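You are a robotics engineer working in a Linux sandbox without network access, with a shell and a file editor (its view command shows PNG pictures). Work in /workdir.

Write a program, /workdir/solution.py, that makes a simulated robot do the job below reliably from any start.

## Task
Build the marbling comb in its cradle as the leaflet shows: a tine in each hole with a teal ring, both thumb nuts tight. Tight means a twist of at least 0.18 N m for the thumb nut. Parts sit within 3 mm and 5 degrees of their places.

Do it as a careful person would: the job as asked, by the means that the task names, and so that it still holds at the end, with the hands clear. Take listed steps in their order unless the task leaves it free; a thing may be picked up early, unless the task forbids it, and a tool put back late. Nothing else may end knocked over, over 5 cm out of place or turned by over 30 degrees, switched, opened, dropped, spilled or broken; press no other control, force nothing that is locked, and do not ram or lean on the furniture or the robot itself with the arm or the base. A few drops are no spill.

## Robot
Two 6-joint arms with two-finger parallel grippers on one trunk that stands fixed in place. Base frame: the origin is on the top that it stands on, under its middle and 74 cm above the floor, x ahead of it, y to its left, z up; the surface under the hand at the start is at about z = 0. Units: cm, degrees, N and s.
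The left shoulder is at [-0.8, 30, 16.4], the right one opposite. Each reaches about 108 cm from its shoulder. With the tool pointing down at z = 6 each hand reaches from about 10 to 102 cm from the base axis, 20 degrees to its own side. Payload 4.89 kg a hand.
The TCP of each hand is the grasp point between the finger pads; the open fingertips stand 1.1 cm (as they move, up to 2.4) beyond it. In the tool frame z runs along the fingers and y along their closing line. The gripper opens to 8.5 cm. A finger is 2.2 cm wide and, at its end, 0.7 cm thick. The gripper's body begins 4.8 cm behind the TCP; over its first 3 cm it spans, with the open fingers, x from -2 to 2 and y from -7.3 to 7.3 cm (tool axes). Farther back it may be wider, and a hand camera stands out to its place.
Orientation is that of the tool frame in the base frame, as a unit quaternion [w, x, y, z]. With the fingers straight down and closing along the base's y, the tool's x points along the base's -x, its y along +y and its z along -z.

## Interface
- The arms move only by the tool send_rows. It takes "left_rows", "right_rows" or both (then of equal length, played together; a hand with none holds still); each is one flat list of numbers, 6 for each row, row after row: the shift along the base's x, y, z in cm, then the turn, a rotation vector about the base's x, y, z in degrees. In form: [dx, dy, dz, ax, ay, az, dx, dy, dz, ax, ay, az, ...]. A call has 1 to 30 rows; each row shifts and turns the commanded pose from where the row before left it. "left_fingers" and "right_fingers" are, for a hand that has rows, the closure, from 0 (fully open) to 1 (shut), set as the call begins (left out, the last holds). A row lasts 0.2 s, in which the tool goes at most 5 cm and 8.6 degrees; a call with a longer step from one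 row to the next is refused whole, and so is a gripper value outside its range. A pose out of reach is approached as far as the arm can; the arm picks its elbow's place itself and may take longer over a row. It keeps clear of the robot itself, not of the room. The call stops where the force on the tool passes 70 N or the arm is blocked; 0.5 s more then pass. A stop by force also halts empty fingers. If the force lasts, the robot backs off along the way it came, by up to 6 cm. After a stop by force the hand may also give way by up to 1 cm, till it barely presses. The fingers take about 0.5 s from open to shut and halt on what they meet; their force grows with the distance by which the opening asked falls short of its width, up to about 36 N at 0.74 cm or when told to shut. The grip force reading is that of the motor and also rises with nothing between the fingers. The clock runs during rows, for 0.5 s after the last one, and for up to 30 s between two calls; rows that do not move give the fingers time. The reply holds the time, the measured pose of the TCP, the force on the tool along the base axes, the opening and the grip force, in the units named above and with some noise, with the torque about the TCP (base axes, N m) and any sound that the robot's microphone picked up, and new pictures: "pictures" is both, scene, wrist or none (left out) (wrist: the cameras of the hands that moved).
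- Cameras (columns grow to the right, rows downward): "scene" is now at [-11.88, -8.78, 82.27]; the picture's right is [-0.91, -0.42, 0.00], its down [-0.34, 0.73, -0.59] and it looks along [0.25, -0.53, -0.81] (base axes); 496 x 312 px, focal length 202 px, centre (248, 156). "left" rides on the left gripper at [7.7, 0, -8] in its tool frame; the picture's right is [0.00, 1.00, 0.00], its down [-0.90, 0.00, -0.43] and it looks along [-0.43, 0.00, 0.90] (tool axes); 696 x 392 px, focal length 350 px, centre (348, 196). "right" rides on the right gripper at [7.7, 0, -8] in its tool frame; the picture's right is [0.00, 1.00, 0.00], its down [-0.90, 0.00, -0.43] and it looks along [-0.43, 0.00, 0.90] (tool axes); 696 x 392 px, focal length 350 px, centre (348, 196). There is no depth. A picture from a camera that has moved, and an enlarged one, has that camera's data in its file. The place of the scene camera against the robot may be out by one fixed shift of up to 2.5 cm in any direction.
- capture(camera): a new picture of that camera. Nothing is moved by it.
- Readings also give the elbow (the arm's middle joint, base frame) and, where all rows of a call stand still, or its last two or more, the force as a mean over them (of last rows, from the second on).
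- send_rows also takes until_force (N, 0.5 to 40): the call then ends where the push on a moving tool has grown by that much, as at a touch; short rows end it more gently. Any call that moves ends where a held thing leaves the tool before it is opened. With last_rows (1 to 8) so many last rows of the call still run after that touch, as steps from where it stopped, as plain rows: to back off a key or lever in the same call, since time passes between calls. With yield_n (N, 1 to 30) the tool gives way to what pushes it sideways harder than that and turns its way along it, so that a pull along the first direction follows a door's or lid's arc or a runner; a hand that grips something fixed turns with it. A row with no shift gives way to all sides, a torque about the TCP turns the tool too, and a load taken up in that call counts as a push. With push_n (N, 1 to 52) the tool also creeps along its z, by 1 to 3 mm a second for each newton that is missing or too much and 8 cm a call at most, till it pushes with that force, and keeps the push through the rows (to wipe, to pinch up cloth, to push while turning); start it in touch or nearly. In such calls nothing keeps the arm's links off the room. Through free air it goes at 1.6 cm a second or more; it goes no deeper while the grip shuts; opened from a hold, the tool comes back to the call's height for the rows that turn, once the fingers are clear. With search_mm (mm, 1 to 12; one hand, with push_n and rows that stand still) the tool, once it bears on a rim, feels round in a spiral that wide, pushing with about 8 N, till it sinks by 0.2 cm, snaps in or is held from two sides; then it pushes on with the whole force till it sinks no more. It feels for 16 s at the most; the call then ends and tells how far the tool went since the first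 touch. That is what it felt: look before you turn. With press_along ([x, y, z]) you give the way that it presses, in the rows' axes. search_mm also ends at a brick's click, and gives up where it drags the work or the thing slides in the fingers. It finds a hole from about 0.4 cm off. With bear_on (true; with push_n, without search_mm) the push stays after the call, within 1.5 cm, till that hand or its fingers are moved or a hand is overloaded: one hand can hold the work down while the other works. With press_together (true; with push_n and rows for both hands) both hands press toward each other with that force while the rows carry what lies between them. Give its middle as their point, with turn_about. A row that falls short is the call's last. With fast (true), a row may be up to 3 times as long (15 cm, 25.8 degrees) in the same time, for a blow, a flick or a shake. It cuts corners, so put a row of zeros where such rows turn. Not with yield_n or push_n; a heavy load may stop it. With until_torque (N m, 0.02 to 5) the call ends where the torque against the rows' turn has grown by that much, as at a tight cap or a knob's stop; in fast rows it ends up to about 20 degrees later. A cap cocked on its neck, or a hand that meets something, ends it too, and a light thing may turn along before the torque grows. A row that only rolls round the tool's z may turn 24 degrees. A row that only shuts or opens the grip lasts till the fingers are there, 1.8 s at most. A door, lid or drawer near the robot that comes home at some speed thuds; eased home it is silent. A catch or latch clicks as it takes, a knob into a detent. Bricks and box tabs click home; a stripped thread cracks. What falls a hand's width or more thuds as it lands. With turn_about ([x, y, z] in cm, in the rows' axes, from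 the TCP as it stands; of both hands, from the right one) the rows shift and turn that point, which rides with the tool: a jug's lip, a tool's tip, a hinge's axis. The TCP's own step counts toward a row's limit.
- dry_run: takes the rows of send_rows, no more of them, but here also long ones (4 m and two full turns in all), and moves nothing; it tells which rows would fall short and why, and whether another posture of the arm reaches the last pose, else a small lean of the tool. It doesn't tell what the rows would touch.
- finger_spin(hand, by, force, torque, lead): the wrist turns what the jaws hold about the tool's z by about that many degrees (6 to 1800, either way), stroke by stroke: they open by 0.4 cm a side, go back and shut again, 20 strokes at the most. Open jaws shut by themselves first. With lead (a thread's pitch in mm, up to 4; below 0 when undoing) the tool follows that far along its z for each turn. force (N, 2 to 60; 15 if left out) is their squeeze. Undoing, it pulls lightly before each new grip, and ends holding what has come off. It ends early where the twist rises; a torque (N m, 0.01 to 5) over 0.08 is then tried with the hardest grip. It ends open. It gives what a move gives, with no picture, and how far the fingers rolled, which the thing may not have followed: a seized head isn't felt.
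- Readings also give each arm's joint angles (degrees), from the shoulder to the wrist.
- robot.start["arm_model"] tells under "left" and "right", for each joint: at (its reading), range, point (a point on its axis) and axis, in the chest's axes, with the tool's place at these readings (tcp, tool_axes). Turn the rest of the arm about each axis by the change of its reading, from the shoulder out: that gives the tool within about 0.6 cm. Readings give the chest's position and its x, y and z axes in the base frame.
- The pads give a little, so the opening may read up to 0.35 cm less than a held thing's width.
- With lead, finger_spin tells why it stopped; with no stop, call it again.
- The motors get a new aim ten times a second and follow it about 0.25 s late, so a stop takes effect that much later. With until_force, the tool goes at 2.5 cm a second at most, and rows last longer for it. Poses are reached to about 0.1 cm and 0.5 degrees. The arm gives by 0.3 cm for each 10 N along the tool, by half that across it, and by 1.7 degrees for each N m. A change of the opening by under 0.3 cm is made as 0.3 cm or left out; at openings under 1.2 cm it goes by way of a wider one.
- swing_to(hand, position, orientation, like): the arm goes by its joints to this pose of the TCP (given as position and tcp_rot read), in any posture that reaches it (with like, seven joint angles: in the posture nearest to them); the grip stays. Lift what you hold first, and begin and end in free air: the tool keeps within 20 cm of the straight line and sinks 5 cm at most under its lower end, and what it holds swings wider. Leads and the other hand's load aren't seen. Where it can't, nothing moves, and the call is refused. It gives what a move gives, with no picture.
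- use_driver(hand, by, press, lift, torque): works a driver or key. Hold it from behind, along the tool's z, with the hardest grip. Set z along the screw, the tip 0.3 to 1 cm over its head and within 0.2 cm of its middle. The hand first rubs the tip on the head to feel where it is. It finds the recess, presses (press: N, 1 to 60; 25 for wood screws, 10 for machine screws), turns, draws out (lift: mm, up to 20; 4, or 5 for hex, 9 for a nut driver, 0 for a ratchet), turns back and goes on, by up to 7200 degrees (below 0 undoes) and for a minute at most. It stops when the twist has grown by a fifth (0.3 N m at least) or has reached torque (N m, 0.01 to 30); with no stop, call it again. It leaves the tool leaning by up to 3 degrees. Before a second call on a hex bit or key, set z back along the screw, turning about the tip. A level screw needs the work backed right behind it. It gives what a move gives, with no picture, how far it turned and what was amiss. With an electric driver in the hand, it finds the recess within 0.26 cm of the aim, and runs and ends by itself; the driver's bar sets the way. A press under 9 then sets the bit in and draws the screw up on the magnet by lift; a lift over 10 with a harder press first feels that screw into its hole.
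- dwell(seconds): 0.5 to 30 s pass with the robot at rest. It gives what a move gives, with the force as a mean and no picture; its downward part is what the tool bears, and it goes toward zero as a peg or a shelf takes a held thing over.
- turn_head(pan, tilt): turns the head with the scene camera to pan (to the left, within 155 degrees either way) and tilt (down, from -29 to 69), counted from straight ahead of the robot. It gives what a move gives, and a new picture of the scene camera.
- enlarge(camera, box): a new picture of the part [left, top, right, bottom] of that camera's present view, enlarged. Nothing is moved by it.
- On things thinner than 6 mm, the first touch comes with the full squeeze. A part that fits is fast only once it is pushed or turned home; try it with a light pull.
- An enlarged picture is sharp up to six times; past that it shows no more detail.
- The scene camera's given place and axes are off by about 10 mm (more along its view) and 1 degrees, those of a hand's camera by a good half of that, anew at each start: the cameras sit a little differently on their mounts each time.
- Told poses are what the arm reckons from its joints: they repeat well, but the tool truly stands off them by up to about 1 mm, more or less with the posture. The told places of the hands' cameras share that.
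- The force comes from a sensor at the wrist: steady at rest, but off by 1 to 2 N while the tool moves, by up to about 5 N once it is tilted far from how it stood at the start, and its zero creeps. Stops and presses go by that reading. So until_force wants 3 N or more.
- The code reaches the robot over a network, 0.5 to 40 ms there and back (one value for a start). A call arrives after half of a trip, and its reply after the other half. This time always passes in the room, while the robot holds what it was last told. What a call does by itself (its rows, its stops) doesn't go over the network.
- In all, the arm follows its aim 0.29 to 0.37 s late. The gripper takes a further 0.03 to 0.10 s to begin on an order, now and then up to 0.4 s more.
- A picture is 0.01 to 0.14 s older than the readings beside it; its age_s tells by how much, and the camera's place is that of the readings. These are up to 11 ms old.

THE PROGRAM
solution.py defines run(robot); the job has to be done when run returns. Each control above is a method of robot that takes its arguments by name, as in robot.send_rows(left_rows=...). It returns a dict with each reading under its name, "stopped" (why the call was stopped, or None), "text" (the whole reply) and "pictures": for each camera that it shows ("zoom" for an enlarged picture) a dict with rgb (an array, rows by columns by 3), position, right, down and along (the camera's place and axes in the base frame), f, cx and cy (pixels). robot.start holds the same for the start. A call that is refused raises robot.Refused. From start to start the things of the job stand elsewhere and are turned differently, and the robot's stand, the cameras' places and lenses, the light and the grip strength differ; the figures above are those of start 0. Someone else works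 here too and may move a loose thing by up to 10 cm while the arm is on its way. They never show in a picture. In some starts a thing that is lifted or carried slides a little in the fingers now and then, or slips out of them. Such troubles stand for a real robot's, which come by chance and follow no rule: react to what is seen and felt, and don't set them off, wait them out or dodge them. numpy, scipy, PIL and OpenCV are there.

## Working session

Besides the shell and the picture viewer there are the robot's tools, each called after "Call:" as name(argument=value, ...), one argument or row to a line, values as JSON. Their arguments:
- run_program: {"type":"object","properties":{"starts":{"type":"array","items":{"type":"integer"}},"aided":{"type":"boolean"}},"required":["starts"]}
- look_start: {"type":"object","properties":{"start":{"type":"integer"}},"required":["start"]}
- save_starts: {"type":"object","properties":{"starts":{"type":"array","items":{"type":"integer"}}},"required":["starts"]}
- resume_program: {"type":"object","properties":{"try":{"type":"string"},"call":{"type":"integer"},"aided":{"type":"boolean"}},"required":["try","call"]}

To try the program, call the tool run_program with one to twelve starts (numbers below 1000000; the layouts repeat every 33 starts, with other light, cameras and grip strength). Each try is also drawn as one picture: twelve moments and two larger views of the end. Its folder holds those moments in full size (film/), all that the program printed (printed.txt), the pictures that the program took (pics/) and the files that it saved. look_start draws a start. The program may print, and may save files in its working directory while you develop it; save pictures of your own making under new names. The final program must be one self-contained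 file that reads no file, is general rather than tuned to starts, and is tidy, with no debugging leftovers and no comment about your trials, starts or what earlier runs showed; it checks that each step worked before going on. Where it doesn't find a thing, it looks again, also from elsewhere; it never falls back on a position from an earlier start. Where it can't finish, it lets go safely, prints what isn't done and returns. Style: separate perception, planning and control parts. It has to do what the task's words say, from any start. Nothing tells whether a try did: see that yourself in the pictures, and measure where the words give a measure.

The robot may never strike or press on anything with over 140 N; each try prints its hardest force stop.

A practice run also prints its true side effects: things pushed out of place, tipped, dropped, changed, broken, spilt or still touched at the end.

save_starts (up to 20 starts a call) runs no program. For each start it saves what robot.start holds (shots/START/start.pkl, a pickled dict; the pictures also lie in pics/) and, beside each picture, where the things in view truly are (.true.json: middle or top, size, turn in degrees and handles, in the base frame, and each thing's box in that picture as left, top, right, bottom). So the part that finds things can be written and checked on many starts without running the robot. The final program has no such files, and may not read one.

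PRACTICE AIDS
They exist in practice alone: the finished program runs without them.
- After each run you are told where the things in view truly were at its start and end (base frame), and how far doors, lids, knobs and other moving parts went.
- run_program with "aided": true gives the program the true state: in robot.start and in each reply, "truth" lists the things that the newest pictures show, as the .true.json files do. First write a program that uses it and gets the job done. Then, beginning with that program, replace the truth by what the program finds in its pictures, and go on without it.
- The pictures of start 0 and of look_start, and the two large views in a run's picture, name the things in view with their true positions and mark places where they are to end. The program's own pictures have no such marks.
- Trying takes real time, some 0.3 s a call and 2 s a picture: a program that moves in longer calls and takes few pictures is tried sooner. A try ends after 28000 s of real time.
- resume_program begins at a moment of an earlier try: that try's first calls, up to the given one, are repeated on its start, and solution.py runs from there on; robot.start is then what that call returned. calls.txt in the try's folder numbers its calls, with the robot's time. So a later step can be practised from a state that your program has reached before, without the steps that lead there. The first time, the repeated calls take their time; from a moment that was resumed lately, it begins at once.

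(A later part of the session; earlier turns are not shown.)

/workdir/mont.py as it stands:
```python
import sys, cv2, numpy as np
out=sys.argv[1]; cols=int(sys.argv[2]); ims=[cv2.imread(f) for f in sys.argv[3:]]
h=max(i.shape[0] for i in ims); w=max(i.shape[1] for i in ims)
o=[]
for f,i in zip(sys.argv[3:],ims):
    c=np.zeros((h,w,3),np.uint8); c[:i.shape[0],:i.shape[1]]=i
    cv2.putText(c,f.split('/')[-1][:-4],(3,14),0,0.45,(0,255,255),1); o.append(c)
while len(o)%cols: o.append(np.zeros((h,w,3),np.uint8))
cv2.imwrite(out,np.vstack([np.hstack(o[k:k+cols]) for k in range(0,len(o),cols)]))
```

View /workdir/pics/m.png

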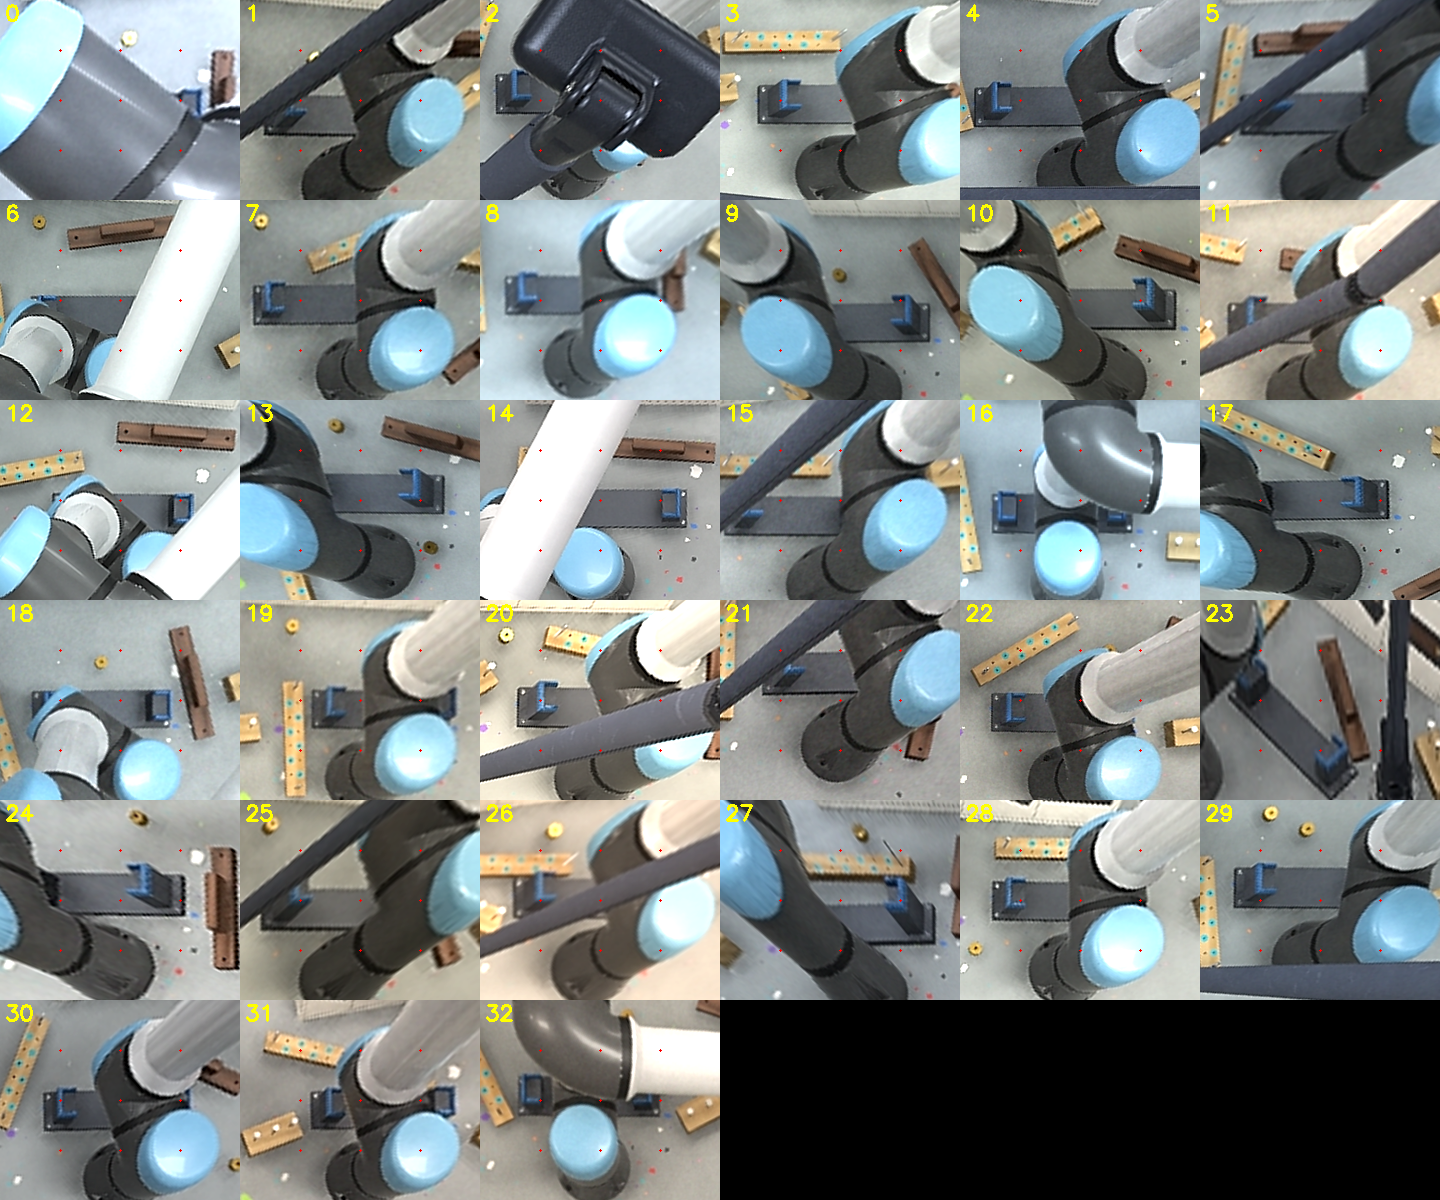

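```bash
mkdir -p /workdir/dev && cd /workdir/dev && cat > kin0.py <<'E'
import numpy as np
from scipy.spatial.transform import Rotation as Rot
UP=np.array([0,0,1.])
SG={'right':1.,'left':-1.}
BASE=np.array([6,-42,16.4]); L1,L2,LAT,L5,L6=42.5,39.2,13.4,10.,24.2
LO=np.array([-170,-95,2,-66,-170,-175.]); HI=np.array([170,112,164,273,170,175.])
def fk(side,q):
    q=np.radians(np.asarray(q,float)); c=lambda a:np.cos(a)[...,None]; s=lambda a:np.sin(a)[...,None]
    h=q[...,0]; z0=np.zeros_like(h)
    u=np.stack([np.cos(h),np.sin(h),z0],-1); l=np.stack([-np.sin(h),np.cos(h),z0],-1)
    d=lambda a:s(a)*u+c(a)*UP
    E=BASE+L1*d(q[...,1]); W=E+L2*d(q[...,1]+q[...,2]); a=q[...,1]+q[...,2]-q[...,3]
    f=d(a+np.pi/2); dn=d(a+np.pi); W3=W+LAT*l+L5*f
    b=q[...,4]-np.pi/2
    z=c(b)*dn-s(b)*l; y0=c(b)*l+s(b)*dn
    x=-c(q[...,5])*f+s(q[...,5])*y0
    m=np.array([1,SG[side],1]); x=x*m; z=z*m
    return (W3*m+L6*z), np.stack([x,np.cross(z,x),z],-1)
def ik(side,p,R):
    m=np.array([1,SG[side],1]); p=np.asarray(p,float)*m; x=R[...,0]*m; z=R[...,2]*m
    w=p-L6*z-BASE; d=np.hypot(w[...,0],w[...,1])
    with np.errstate(invalid='ignore'):
        h=np.arctan2(w[...,1],w[...,0])-np.arcsin(LAT/d); h=(h+np.pi)%(2*np.pi)-np.pi
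        z0=np.zeros_like(h)
        u=np.stack([np.cos(h),np.sin(h),z0],-1); l=np.stack([-np.sin(h),np.cos(h),z0],-1)
        dot=lambda a,b:(a*b).sum(-1)
        b=-np.arcsin(np.clip(dot(z,l),-1,1)); a=np.arctan2(-dot(z,u),-z[...,2])
        f=np.cos(a)[...,None]*u-np.sin(a)[...,None]*UP; dn=-np.sin(a)[...,None]*u-np.cos(a)[...,None]*UP
        y0=np.cos(b)[...,None]*l+np.sin(b)[...,None]*dn
        q6=np.arctan2(dot(x,y0),-dot(x,f))
        w1=w-L5*f; r=dot(w1,u); hz=w1[...,2]
        q3=np.arccos((r*r+hz*hz-L1*L1-L2*L2)/(2*L1*L2))
        q2=np.arctan2(r,hz)-np.arctan2(L2*np.sin(q3),L1+L2*np.cos(q3))
    return np.degrees(np.stack([h,q2,q3,q2+q3-a,b+np.pi/2,q6],-1))
def quat(qw): return Rot.from_quat(np.roll(qw,-1)).as_matrix()
def tool(yaw=0,lean=0,roll=0):
    "yaw: azimuth the camera looks to; lean>0: fingers point along yaw"
    return (Rot.from_euler('z',yaw,degrees=True)*Rot.from_euler('y',180-lean,degrees=True)*Rot.from_euler('x',roll,degrees=True)).as_matrix()
class Bot:
    def __init__(s,robot): s.r=robot; s.last=robot.start; s.st=dict(robot.start)
    def upd(s,r):
        s.st.update({k:v for k,v in r.items() if k!='pictures'}); s.last=r; return r
    def q(s,side): return np.delete(np.array(s.st[side+'_joint angles'],float),2)
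    def pose(s,side): return np.array(s.st[side+'_position'],float), quat(s.st[side+'_tcp_rot'])
    def rows(s,side,P,R):
        p,r=s.pose(side); out=[]
        for a,b in zip(P,R):
            out.append(np.r_[a-p,Rot.from_matrix(b@r.T).as_rotvec(degrees=True)]); p,r=a,b
        return np.array(out)
    def jrows(s,side,q1,q0=None):
        q0=s.q(side) if q0 is None else q0
        for n in range(2,200):
            t=np.linspace(0,1,n+1)[1:,None]; P,R=fk(side,q0+(np.array(q1)-q0)*t); rows=s.rows(side,P,R)
            if np.linalg.norm(rows[:,:3],axis=1).max()<4.8 and np.linalg.norm(rows[:,3:],axis=1).max()<8.3: return rows
    def send(s,side,rows,**k):
        rows=np.asarray(rows,float).reshape(-1,6)
        for i in range(0,len(rows),30):
            r=s.upd(s.r.send_rows(**{side+'_rows':rows[i:i+30].ravel().tolist()},**k))
            if r['stopped']: print('STOP',r['stopped']); break
        return r
    def jgo(s,side,q1,**k):
        r=s.send(side,s.jrows(side,q1),**k); print('jgo',side,np.round(q1,1),'->',s.q(side),s.st['time']); return r
    def go(s,side,p,R,**k): return s.jgo(side,ik(side,p,R),**k)
    def line(s,side,p,R=None,step=4.8,**k):
        p0,R0=s.pose(side); R=R0 if R is None else R
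        d=np.r_[np.array(p)-p0,Rot.from_matrix(R@R0.T).as_rotvec(degrees=True)]
        n=int(max(np.linalg.norm(d[:3])/step,np.linalg.norm(d[3:])/8.3))+1
        return s.send(side,[d/n]*n,**k)
    def dry(s,side,p,R):
        p0,R0=s.pose(side)
        d=np.r_[np.array(p)-p0,Rot.from_matrix(R@R0.T).as_rotvec(degrees=True)]
        return s.r.dry_run(**{side+'_rows':d.tolist()})['text']
if __name__=='__main__':
    import pickle
    for n in range(0,33,4):
        st=pickle.load(open(f'/workdir/shots/{n}/start.pkl','rb'))
        for side in SG:
            q=np.delete(st[side+'_joint angles'],2); p,R=fk(side,q)
            print(n,side,np.round(p-st[side+'_position'],2),np.round(Rot.from_matrix(R@quat(st[side+'_tcp_rot']).T).as_rotvec(degrees=True),2),np.round(ik(side,p,R)-q,3))
    q=np.array([20,10,70,60,60,30.]); print(ik('left',*fk('left',q)))
    # against the arm model
    st=pickle.load(open('/workdir/shots/0/start.pkl','rb'))
    for side in SG:
        m=st['arm_model'][side]; q7=np.insert(q,2,0); p=np.array(m['tcp']); R=np.array(m['tool_axes']).T
        for j in range(6,-1,-1):
            r=Rot.from_rotvec(np.array(m['axis'][j])*np.radians(q7[j]-m['at'][j])).as_matrix(); p=r@(p-m['point'][j])+m['point'][j]; R=r@R
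        pp,RR=fk(side,q); print(p+[0,0,16.4]-pp,np.abs(R-RR).max())
E
python3 kin0.py
cat > ../solution.py <<'E'
import sys,time; sys.path.insert(0,'/workdir/dev')
from kin0 import *
def run(robot):
    b=Bot(robot); t=time.time()
    b.jgo('right',[-60,-20,95,75,90,0])
    b.jgo('right',[60,-20,95,75,90,0])
    b.jgo('right',[140,-10,85,75,90,0],pictures='both'); print(time.time()-t)
    print(b.last['text'])
    b.go('left',[35,-10,30],tool(-90))
    r=b.go('left',[22,-35,25],tool(-90,10),pictures='both'); print(time.time()-t)
    for box in ([232,20,464,150],[232,100,464,230],[232,180,464,310]): robot.enlarge(camera='left',box=box)
    r=b.go('left',[22,-35,25],tool(180,0),pictures='wrist')
    r=b.go('left',[20,-30,12],tool(180,20),pictures='both')
    print(time.time()-t)
    b.go('left',[25,-25,25],tool(180,0))
    b.go('left',[32,-22,12],tool(-90,20),pictures='wrist')
    for box in ([232,20,464,150],[232,100,464,230],[232,180,464,310]): robot.enlarge(camera='left',box=box)
    b.go('left',[32,-10,20],tool(-90,0))
    b.go('left',[32.6,-7.9,10],tool(-37,30),pictures='wrist')
    for box in ([232,20,464,150],[232,100,464,230],[232,180,464,310]): robot.enlarge(camera='left',box=box)
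    b.go('left',[32,-10,20],tool(-90,0))
    b.go('left',[16,-9,15],tool(180,0))
    b.go('left',[14,-9.2,6],tool(180,20),pictures='wrist')
    for box in ([232,100,464,230],[232,180,464,310]): robot.enlarge(camera='left',box=box)
    print(time.time()-t)
E
```

```text
0 right [ 0.01 -0.02  0.01] [-0.04 -0.05 -0.  ] [ 0.  0. -0.  0.  0.  0.]
0 left [ 0.01  0.   -0.  ] [0.07 0.03 0.01] [-0.  0.  0.  0.  0. -0.]
4 right [0.03 0.02 0.04] [-0. -0. -0.] [ 0. -0.  0.  0.  0.  0.]
4 left [-0.04  0.01  0.03] [-0. -0. -0.] [-0.  0.  0.  0.  0. -0.]
8 right [ 0.04  0.02 -0.  ] [-0.01  0.    0.01] [0. 0. 0. 0. 0. 0.]
8 left [0.03 0.01 0.09] [-0.06 -0.08 -0.  ] [-0. -0.  0.  0.  0. -0.]
12 right [-0.01 -0.   -0.01] [ 0.05 -0.08  0.11] [-0.  0.  0.  0.  0. -0.]
12 left [-0.04  0.03 -0.1 ] [ 0.06  0.08 -0.1 ] [ 0. -0.  0.  0.  0.  0.]
16 right [-0.03 -0.03  0.03] [-0.1  -0.02  0.01] [ 0.  0. -0.  0.  0.  0.]
16 left [ 0.05 -0.02  0.03] [-0.06 -0.08 -0.  ] [ 0.  0. -0. -0.  0.  0.]
20 right [ 0.01 -0.04 -0.05] [-0. -0. -0.] [-0. -0.  0.  0.  0. -0.]
20 left [-0.02  0.01 -0.02] [-0. -0. -0.] [ 0.  0. -0.  0.  0.  0.]
24 right [-0.02 -0.01  0.  ] [-0. -0. -0.] [ 0.  0. -0.  0.  0.  0.]
24 left [ 0.01 -0.   -0.06] [-0.  0.  0.] [-0.  0.  0.  0.  0. -0.]
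28 right [-0.    0.01  0.04] [-0. -0. -0.] [ 0. -0.  0. -0.  0.  0.]
28 left [0.03 0.04 0.02] [-0. -0. -0.] [ 0.  0. -0.  0.  0.  0.]
32 right [ 0.04 -0.02  0.03] [-0.   -0.    0.11] [ 0. -0.  0.  0.  0.  0.]
32 left [0.01 0.05 0.05] [0.05 0.04 0.  ] [-0.  0.  0.  0.  0. -0.]
[20. 10. 70. 60. 60. 30.]
[ 0.0048459   0.00327436 -0.00105138] 0.00011360882871463973
[ 0.00222581 -0.00594751 -0.00072388] 0.00010074538935425648
```

Call:
run_program(
  starts=[22],
)

```text
start 22: the program ran to its end; ended at 33 s after 25 calls; force stops 0; side effects: none; picture: runs/005_start22/film.png
truly, at the start (base frame, cm): comb spine middle [33.7, -33.3, 2.4], turned -59.0 degrees; comb tine middle [35.1, -4.8, 3.3], turned -127.0 degrees; comb tine middle [32.6, -7.9, 3.3], turned -127.0 degrees; comb tine middle [30.0, -11.0, 3.3], turned -127.0 degrees; comb handle bar middle [35.1, -75.0, 1.8], turned 69.0 degrees; thumb nut middle [12.6, -9.2, 0.7], turned 84.0 degrees; tine holder middle [32.5, -7.8, 1.4], turned -129.0 degrees; walnut bow tie middle [34.0, 9.5, 0.7], turned 8.0 degrees; comb leaflet middle [56.4, -37.8, 13.3], turned -90.0 degrees; tine holder middle [16.8, -69.5, 1.4], turned -83.0 degrees
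truly, at the end (base frame, cm): comb spine middle [33.7, -33.3, 2.4], turned -59.0 degrees; comb tine middle [35.1, -4.8, 3.3], turned -127.0 degrees; thumb nut middle [12.6, -9.2, 0.7], turned 84.0 degrees; tine holder middle [32.5, -7.8, 1.4], turned -129.0 degrees; walnut bow tie middle [17.5, 9.5, 0.7], turned 4.0 degrees; walnut bow tie middle [23.0, 9.5, 0.7], turned -6.0 degrees; walnut bow tie middle [28.5, 9.5, 0.7], turned 3.0 degrees; walnut bow tie middle [34.0, 9.5, 0.7], turned 8.0 degrees; short frame bar middle [23.0, 19.1, 0.9], turned -3.0 degrees; short frame bar middle [23.0, 27.1, 0.9], turned 3.0 degrees
jgo right [-60 -20  95  75  90   0] -> [-60.1 -20.1  95.1  75.   89.8   0.1] 2.3
jgo right [ 60 -20  95  75  90   0] -> [ 60.3 -19.8  94.9  74.9  90.5   0. ] 6.1
jgo right [140 -10  85  75  90   0] -> [ 88.6 -16.4  91.4  74.9  90.1  -0.2] 7.8
6.937903165817261
time: 7.8
left_position: [47.08, -5.92, 28.4]
left_tcp_rot: [0.0, 0.0, 1.0, 0.0]
left_ft_force: [0.1, 0.1, 0.0]
left_ft_torque: [-0.02, 0.0, 0.01]
left_opening: 8.51
left_grip_force: 0.0
left_joint angles: [37.1, 17.4, 0.0, 79.0, 96.4, 90.0, 37.1]
left_elbow: [15.68, 33.82, 57.02]
right_position: [-6.48, -5.85, 43.1]
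right_tcp_rot: [0.0, -0.699, 0.715, -0.001]
right_ft_force: [0.5, -0.1, -0.1]
right_ft_torque: [0.0, 0.07, 0.0]
right_opening: 8.51
right_grip_force: 0.1
right_joint angles: [88.6, -16.4, 0.0, 91.4, 74.9, 90.1, -0.2]
right_elbow: [5.0, -54.0, 57.2]
right hand out of reach, approached as far as the arm can: row 5 (row 5: the arm would meet the robot's body; short by 3.1 cm and 5.0 degrees)
right joints allow a turn about the tool's z of: [20.0, 0.0]
chest position: [0.01, 0.01, 16.4]
chest axes: [[1.0, 0.0, 0.0], [0.0, 1.0, 0.0], [0.0, 0.0, 1.0]]
jgo left [ 47.8  12.2  83.3  95.5  90.  -42.2] -> [ 47.8  12.2  83.3  95.6  89.9 -42.2] 10.7
jgo left [ 67.2  35.1  60.6 105.   86.1 -22.4] -> [ 67.3  35.4  60.1 104.2  86.2 -22.4] 12.7
11.630681991577148
jgo left [  68.5   41.8   46.6   88.4   90.  -111.5] -> [  68.4   41.7   46.8   88.5   89.8 -111.6] 16.0
jgo left [  62.6   39.8   69.    99.3   72.3 -118.9] -> [  62.5   39.7   69.1   99.3   72.2 -119. ] 17.4
17.48419952392578
jgo left [  63.1   27.2   70.1   97.3   90.  -116.9] -> [  63.1   27.5   69.7   96.9   90.  -116.8] 18.9
jgo left [ 52.4  25.7  99.7 141.5  78.  -35.9] -> [ 52.5  25.7  99.6 141.4  78.3 -35.7] 22.0
jgo left [ 50.1  13.3  96.9 110.2  90.  -39.9] -> [ 50.   13.1  97.3 110.6  89.8 -40.3] 23.6
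jgo left [ 51.3  15.6 127.2 172.1  97.1  12.5] -> [ 51.2  15.5 127.1 171.5  96.8  12.3] 25.9
jgo left [ 50.1  13.3  96.9 110.2  90.  -39.9] -> [ 50.3  13.3  96.9 110.2  90.3 -39.9] 28.3
jgo left [  64.     8.2  111.2  119.4   90.  -116. ] -> [  63.9    8.2  111.4  119.6   90.1 -115.8] 31.1
jgo left [  57.9   17.9  114.1  121.    73.2 -123.7] -> [  57.8   18.   113.8  120.6   73.  -123.9] 32.4
34.830331325531006
```

```bash
cd /workdir; ls runs/005_start22/pics/*.png; cd runs/005_start22/pics; python3 /workdir/mont.py /workdir/pics/m.png 2 $(ls *.png | grep -v "^000\|scene\|right" | head -8);  python3 /workdir/mont.py /workdir/pics/m2.png 2 $(ls *.png | grep -v "^000\|scene\|right" | tail -n +9)
```

```text
runs/005_start22/pics/000_left.png
runs/005_start22/pics/000_right.png
runs/005_start22/pics/000_scene.png
runs/005_start22/pics/004_right.png
runs/005_start22/pics/004_scene.png
runs/005_start22/pics/006_left.png
runs/005_start22/pics/006_scene.png
runs/005_start22/pics/007_zoom.png
runs/005_start22/pics/008_zoom.png
runs/005_start22/pics/009_zoom.png
runs/005_start22/pics/010_left.png
runs/005_start22/pics/011_left.png
runs/005_start22/pics/011_scene.png
runs/005_start22/pics/013_left.png
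runs/005_start22/pics/014_zoom.png
runs/005_start22/pics/015_zoom.png
runs/005_start22/pics/016_zoom.png
runs/005_start22/pics/019_left.png
runs/005_start22/pics/020_zoom.png
runs/005_start22/pics/021_zoom.png
runs/005_start22/pics/022_zoom.png
runs/005_start22/pics/026_left.png
runs/005_start22/pics/027_zoom.png
runs/005_start22/pics/028_zoom.png
```

View /workdir/pics/m.png

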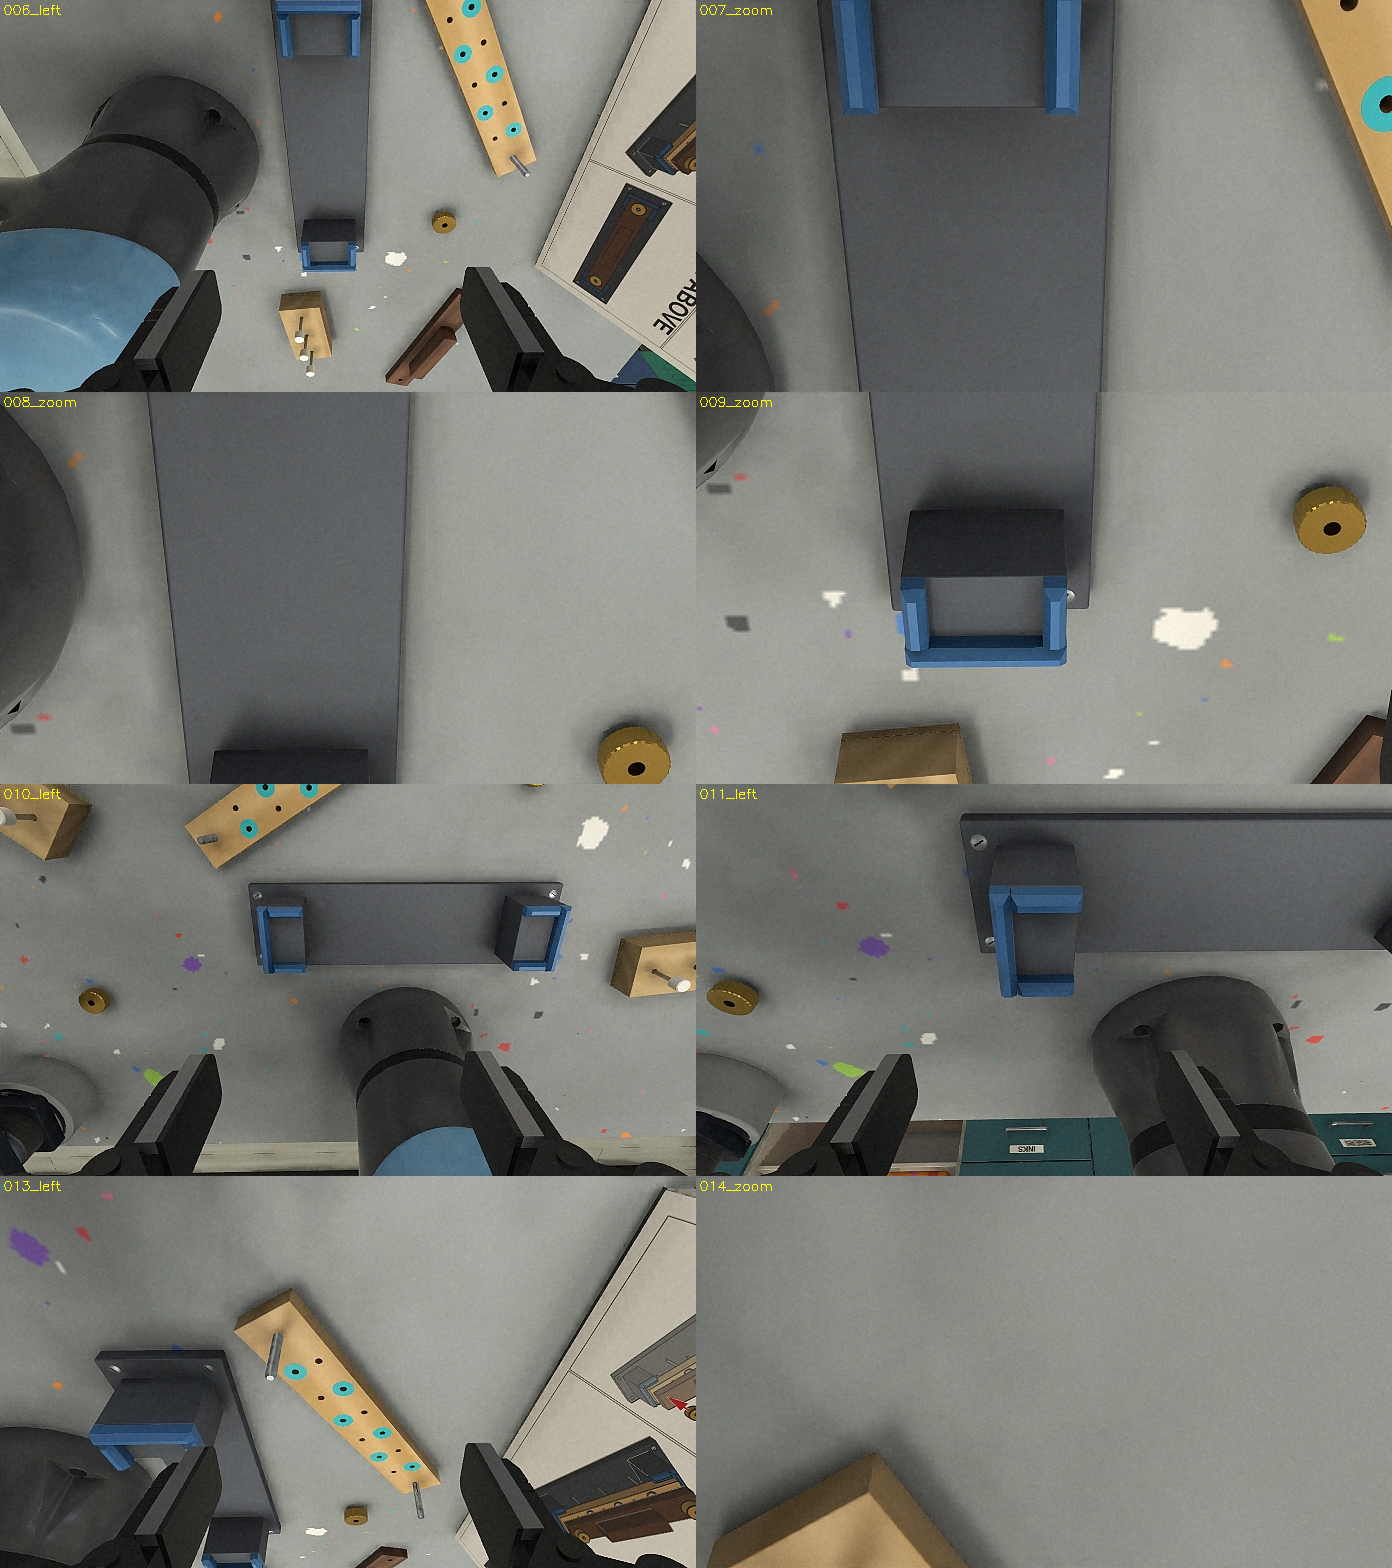

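View /workdir/pics/m2.png

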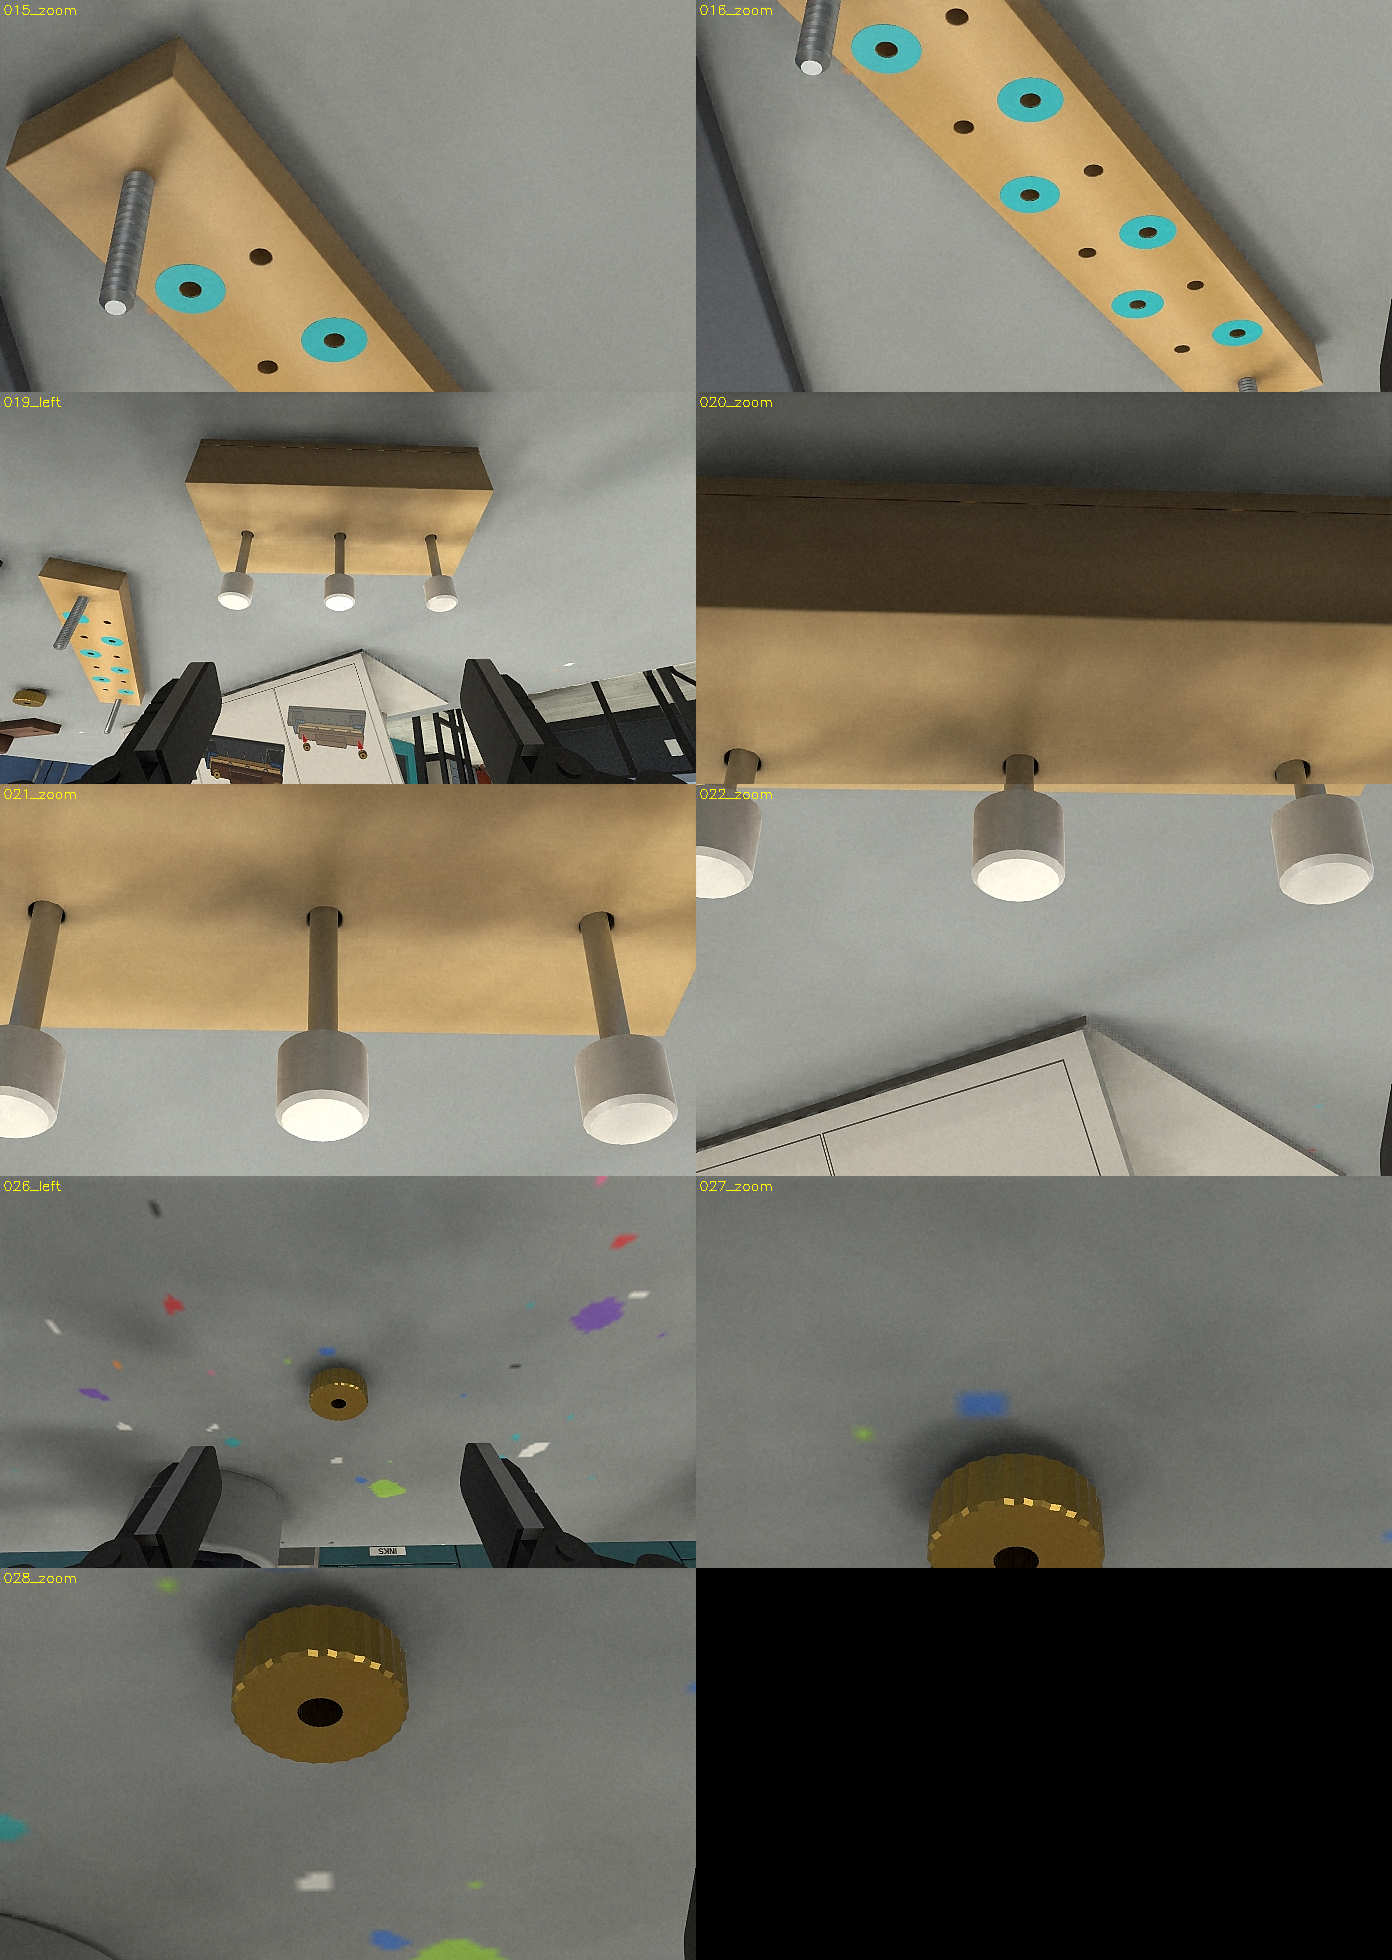

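```bash
cd /workdir/dev && cat > vis0.py <<'E'
import numpy as np, cv2, json
from scipy.spatial.transform import Rotation as Rot
from scipy.optimize import least_squares
def load(path):
    d=json.load(open(path+'.json')); d={k:(np.array(v) if isinstance(v,list) else v) for k,v in d.items()}
    d['rgb']=cv2.imread(path+'.png')[...,::-1].copy(); return d
def cam(p,d=np.zeros(6)):
    R=np.stack([p['right'],p['down'],p['along']],1); U,_,V=np.linalg.svd(R); R=U@V
    return p['position']+R@d[:3], R@Rot.from_rotvec(np.radians(d[3:6])).as_matrix()
def proj(p,P,d=np.zeros(6)):
    c,R=cam(p,d); X=(np.asarray(P)-c)@R
    return X[...,:2]/X[...,2:]*p['f']+[p['cx']-.5,p['cy']-.5]
def back(p,uv,z,d=np.zeros(6)):
    c,R=cam(p,d); uv=np.asarray(uv,float); r=np.concatenate([(uv-[p['cx']-.5,p['cy']-.5])/p['f'],np.ones(uv.shape[:-1]+(1,))],-1)@R.T
    return c+r*((z-c[2])/r[...,2])[...,None]
def tri(obs,d):
    A=np.zeros((3,3)); b=np.zeros(3)
    for p,uv in obs:
        c,R=cam(p,d); r=R@np.r_[(np.array(uv)-[p['cx']-.5,p['cy']-.5])/p['f'],1]; r/=np.linalg.norm(r)
        M=np.eye(3)-np.outer(r,r); A+=M; b+=M@c
    X=np.linalg.solve(A,b); return np.round(X,2),[np.round(proj(p,X,d)-uv,1) for p,uv in obs]
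def rings(p):
    hsv=cv2.cvtColor(cv2.GaussianBlur(p['rgb'],(0,0),.7),cv2.COLOR_RGB2HSV)
    m=((abs(hsv[...,0].astype(int)-90)<20)&(hsv[...,1]>70)&(hsv[...,2]>90)).astype('u1')
    cs,_=cv2.findContours(m,cv2.RETR_EXTERNAL,cv2.CHAIN_APPROX_NONE); out=[]
    for c in cs:
        if len(c)<16 or c.min()<1 or c[:,0,0].max()>694 or c[:,0,1].max()>390: continue
        e=cv2.fitEllipse(c); a=cv2.contourArea(c)
        if abs(a/(np.pi*e[1][0]*e[1][1]/4)-1)<.04: out.append(c[:,0].astype(float))
    return out
E
cat > meas1.py <<'E'
from vis0 import *
D='/workdir/runs/005_start22/pics/'
names=['006_left','010_left','013_left','015_zoom','016_zoom','019_left']
P={n:load(D+n) for n in names}
def model(x):
    cx,cy,yaw,h,pitch,row=x; a=np.radians(yaw); u=np.array([np.cos(a),np.sin(a)]); v=np.array([-u[1],u[0]])
    return np.array([np.r_[[cx,cy]+u*(i-2.5)*pitch+v*row*(-1)**i,h] for i in range(6)])
obs=[]
for n in names:
    for c in rings(P[n]):
        B=back(P[n],c,1.2); e=cv2.fitEllipse((B[:,:2]*100).astype('f4')); C=np.r_[np.array(e[0])/100,1.2]
        print(n,np.round(C,2),np.round(np.array(e[1])/100,2)); obs.append((n,proj(P[n],C),C))
for sg in (1,-1):
    x0=np.array([33.7,-33.3,-59,1.2,2.8,.9*sg]); M=model(x0)
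    ob=[(n,uv,np.linalg.norm(M-C,axis=1).argmin()) for n,uv,C in obs if np.linalg.norm(M-C,axis=1).min()<1.5]
    def res(x): M=model(x[:6]); return np.r_[np.concatenate([(proj(P[n],M[i],x[6:])-uv)*350/P[n]['f'] for n,uv,i in ob]),x[6:]*.2]
    r=least_squares(res,np.r_[x0,np.zeros(6)],loss='soft_l1',f_scale=.3); print(len(ob),np.round(r.x,3),np.round(r.fun,2))
E
python3 meas1.py
```

```text
006_left [ 37.45 -39.91   1.2 ] [1.31 1.32]
006_left [ 34.43 -38.27   1.2 ] [1.3  1.32]
006_left [ 34.46 -34.81   1.2 ] [1.32 1.37]
006_left [ 31.44 -33.17   1.2 ] [1.35 1.37]
010_left [ 28.54 -26.74   1.2 ] [1.38 1.4 ]
013_left [ 37.78 -40.08   1.2 ] [1.29 1.38]
013_left [ 34.73 -38.44   1.2 ] [1.26 1.34]
013_left [ 34.76 -34.94   1.2 ] [1.32 1.39]
013_left [ 31.71 -33.3    1.2 ] [1.33 1.39]
013_left [ 31.76 -29.76   1.2 ] [1.36 1.39]
013_left [ 28.69 -28.11   1.2 ] [1.37 1.4 ]
015_zoom [ 31.76 -29.76   1.2 ] [1.45 1.47]
015_zoom [ 28.69 -28.11   1.2 ] [1.45 1.48]
016_zoom [ 37.78 -40.07   1.2 ] [1.41 1.47]
016_zoom [ 34.73 -38.45   1.2 ] [1.43 1.47]
016_zoom [ 34.78 -34.92   1.2 ] [1.43 1.46]
016_zoom [ 31.71 -33.29   1.2 ] [1.45 1.47]
016_zoom [ 31.76 -29.76   1.2 ] [1.45 1.47]
016_zoom [ 28.69 -28.1    1.2 ] [1.45 1.48]
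019_left [ 32.71 -34.57   1.2 ] [1.33 1.41]
019_left [ 32.72 -30.78   1.2 ] [1.34 1.42]
11 [ 32.324 -34.614 -60.395   0.519   2.942   0.893  -2.551   0.857   1.853
   0.695   0.421   1.321] [ 0.04  0.05 -0.01 -0.03  0.   -0.03  0.06 -0.15  0.05 -0.03 -0.05  0.04
 -0.04  0.07 -0.07  0.01  0.01  0.06  0.    0.02  0.   -0.01 -0.51  0.17
  0.37  0.14  0.08  0.26]
19 [ 33.751 -33.447 -59.879   1.105   2.982  -0.896   0.314  -0.35   -0.277
   0.377   0.529   0.655] [-0.08  0.01  0.01  0.02  0.06  0.01  0.01 -0.03  0.   -0.    0.05 -0.02
 -0.01  0.06  0.11 -0.11  0.04 -0.14  0.04 -0.01  0.05  0.01 -0.08  0.02
 -0.03  0.03 -0.01  0.05 -0.02  0.04 -0.05  0.   -0.05 -0.03 -0.03  0.03
  0.01  0.04  0.06 -0.07 -0.06  0.08  0.11  0.13]
```

```bash
cd /workdir; cat > solution.py <<'E'
import sys,time; sys.path.insert(0,'/workdir/dev')
from kin0 import *
import vis0
def run(robot):
    b=Bot(robot); t=time.time()
    def settle(side): return b.upd(robot.dwell(seconds=.6))
    def look(side,P,yaw,lean,dist,zoom=()):
        R=tool(yaw,lean); al=R@[-.431,0,.902]; p=np.array(P)-al*dist-R@[7.7,0,-8]
        q=ik(side,p,R)
        if np.isnan(q).any() or (q<LO).any() or (q>HI).any(): print('no',P,yaw,lean); return
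        b.jgo(side,q); settle(side); pic=robot.capture(camera=side)['pictures'][side]
        for Z,w in zoom:
            u,v=vis0.proj(pic,np.array(Z,float)); h=w*392/696
            u=np.clip(u,w/2,696-w/2); v=np.clip(v,h/2,392-h/2)
            robot.enlarge(camera=side,box=[int(u-w/2),int(v-h/2),int(u+w/2),int(v+h/2)])
    # right: the bar
    for yaw,lean,d in ((0,0,30),(-90,0,25),(-150,0,25),(69,0,28)):
        look('right',[35.1,-75,1],yaw,lean,d,[([35.1,-75,1],348),([39,-65,1],150)])
    b.go('right',[30,-75,25],tool(0))
    look('right',[35.1,-75,1],-21,40,20,[([35.1,-75,1],348)])
    b.go('right',[30,-75,30],tool(0))
    b.jgo('right',[-60,-30,105,75,90,0]); b.jgo('right',[40,-40,110,70,90,0]); b.jgo('right',[150,-40,110,70,90,0],pictures='scene')
    b.jgo('right',[150,-15,100,85,90,0],pictures='both')
    b.go('left',[35,-10,30],tool(-90))
    for yaw,d in ((0,28),(-90,22),(180,25),(-150,35),(-45,36)):
        look('left',[33.7,-33.3,1],yaw,0,d)
    for yaw,lean,d in ((-90,0,24),(180,0,24),(-135,20,24),(-90,30,26)):
        look('left',[19,-29,5],yaw,lean,d,[([19,-29,5],174),([19,-51,5],174)])
    b.go('left',[25,-25,30],tool(-90))
    look('left',[52,-37,13],0,30,38); look('left',[52,-30,13],-40,30,40)
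    b.go('left',[35,-5,35],tool(-90))
    look('left',[55,-17,10],-90,20,38)
    b.go('left',[35,-5,35],tool(-90))
    look('left',[-5,0,15],180,50,45);  look('left',[-10,0,50],180,65,50)
    b.go('left',[35,-15,30],tool(-90))
    b.go('left',[22,-18,6],tool(-90)); settle('left')
    print('pose',b.st['left_position'],b.st['left_tcp_rot'])
    for i in range(6):
        b.send('left',[[.03,0,0,0,0,0]]); print(b.st['left_position'],b.st['time'])
    for c in (0,.2,.4,.5,.6,.7,.8,.85,.9,1):
        b.send('left',[[0]*6],left_fingers=c); o=b.st['left_opening']; print('closure',c,o,b.st['left_grip_force'],b.st['time'])
        if c in (0,.5,.7,.85,1):
            robot.capture(camera='left'); robot.enlarge(camera='scene',box=[150,110,270,200])
            b.line('left',[22,-18,2.9]); r=b.send('left',[[0,0,-.08,0,0,0]]*30,until_force=5); print(r['stopped'],r['left_position'],r['left_ft_force'])
            r=settle('left'); print(r['left_position'],r['left_ft_force'])
            r=b.send('left',[[0,0,-.1,0,0,0],[0]*6,[0]*6]); print(r['left_position'],r['left_ft_force'])
            r=b.send('left',[[0,0,-.1,0,0,0],[0]*6,[0]*6]); print(r['left_position'],r['left_ft_force'])
            r=b.send('left',[[0,0,3,0,0,0],[0]*6,[0]*6]); print(r['left_position'],r['left_ft_force'])
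    print(r['text'])
    print(time.time()-t)
E
```

```text
(no output)
```

Call:
run_program(
  starts=[22],
)

```text
start 22: the program ran to its end; ended at 166 s after 143 calls; force stops 0; side effects: none; picture: runs/006_start22/film.png
truly, at the start (base frame, cm): comb spine middle [33.7, -33.3, 2.4], turned -59.0 degrees; comb tine middle [35.1, -4.8, 3.3], turned -127.0 degrees; comb tine middle [32.6, -7.9, 3.3], turned -127.0 degrees; comb tine middle [30.0, -11.0, 3.3], turned -127.0 degrees; comb handle bar middle [35.1, -75.0, 1.8], turned 69.0 degrees; thumb nut middle [12.6, -9.2, 0.7], turned 84.0 degrees; tine holder middle [32.5, -7.8, 1.4], turned -129.0 degrees; walnut bow tie middle [34.0, 9.5, 0.7], turned 8.0 degrees; comb leaflet middle [56.4, -37.8, 13.3], turned -90.0 degrees; tine holder middle [16.8, -69.5, 1.4], turned -83.0 degrees
truly, at the end (base frame, cm): comb spine middle [33.7, -33.3, 2.4], turned -59.0 degrees; comb tine middle [30.0, -11.0, 3.3], turned -127.0 degrees; comb handle bar middle [35.1, -75.0, 1.8], turned 69.0 degrees; thumb nut middle [12.6, -9.2, 0.7], turned 84.0 degrees; thumb nut middle [33.6, -51.0, 0.7], turned 31.0 degrees; tine holder middle [32.5, -7.8, 1.4], turned -129.0 degrees; comb leaflet middle [56.4, -37.8, 13.3], turned -90.0 degrees
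in row 11 (left hand): the force on the tool changed by as much as was asked; the commanded pose now lies on the row's line, as far along as the tool got
stopped in row 11 (left hand): the force on the tool changed by as much as was asked; the commanded pose now lies on the row's line, as far along as the tool got [22.03, -18.09, 2.39] [0.3, 0.2, 1.1]
[22.03, -18.09, 2.39] [0.1, 0.2, 0.7]
[22.04, -18.09, 2.38] [0.1, 1.0, 3.2]
[22.04, -18.09, 2.38] [-0.4, 1.8, 5.8]
[22.02, -18.04, 5.19] [0.4, 0.2, -0.3]
closure 0.8 1.7 0.1 146.6
closure 0.85 1.26 0.0 147.6
STOP stopped in row 10 (left hand): the force on the tool changed by as much as was asked; the commanded pose now lies on the row's line, as far along as the tool got
stopped in row 10 (left hand): the force on the tool changed by as much as was asked; the commanded pose now lies on the row's line, as far along as the tool got [22.0, -18.01, 2.45] [0.1, 0.0, 1.2]
[22.0, -18.01, 2.45] [0.0, 0.2, 1.0]
[22.01, -18.01, 2.45] [-0.1, 0.8, 3.4]
[22.01, -18.01, 2.45] [-0.4, 1.5, 5.7]
[22.0, -17.98, 5.24] [0.4, 0.3, 0.5]
closure 0.9 0.89 0.1 156.9
closure 1 0.0 17.5 158.0
STOP stopped in row 10 (left hand): the force on the tool changed by as much as was asked; the commanded pose now lies on the row's line, as far along as the tool got
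stopped in row 10 (left hand): the force on the tool changed by as much as was asked; the commanded pose now lies on the row's line, as far along as the tool got [22.0, -18.0, 2.42] [-0.2, 0.3, 1.5]
[22.0, -18.0, 2.42] [-0.1, 0.5, 1.1]
[22.0, -18.0, 2.42] [-0.6, 1.2, 3.5]
[22.0, -18.0, 2.42] [-0.8, 1.8, 6.0]
[22.05, -18.04, 5.21] [-0.2, 0.3, 0.2]
time: 166.4
left_position: [22.05, -18.04, 5.21]
left_tcp_rot: [0.001, 0.707, 0.708, 0.001]
left_ft_force: [-0.2, 0.3, 0.2]
left_mean force: [-0.17, 0.58, 0.29]
left_ft_torque: [-0.05, -0.05, 0.0]
left_opening: 0.0
left_grip_force: 17.6
left_joint angles: [62.6, 28.1, 0.0, 100.5, 128.7, 90.1, -27.3]
left_elbow: [14.59, 23.91, 53.88]
right_position: [-33.67, -34.59, 36.67]
right_tcp_rot: [0.002, 0.966, -0.259, -0.001]
right_ft_force: [0.0, -0.2, -0.5]
right_mean force: [-0.08, -0.17, -0.27]
right_ft_torque: [0.03, 0.0, 0.0]
right_opening: 8.51
right_grip_force: 0.0
right_joint angles: [149.9, -15.0, 0.0, 100.0, 85.0, 89.8, -0.1]
right_elbow: [15.19, -48.08, 57.5]
left joints allow a turn about the tool's z of: [140.0, -200.0]
chest position: [0.01, 0.01, 16.4]
chest axes: [[1.0, 0.0, 0.0], [0.0, 1.0, 0.0], [0.0, 0.0, 1.0]]
156.8176236152649
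```

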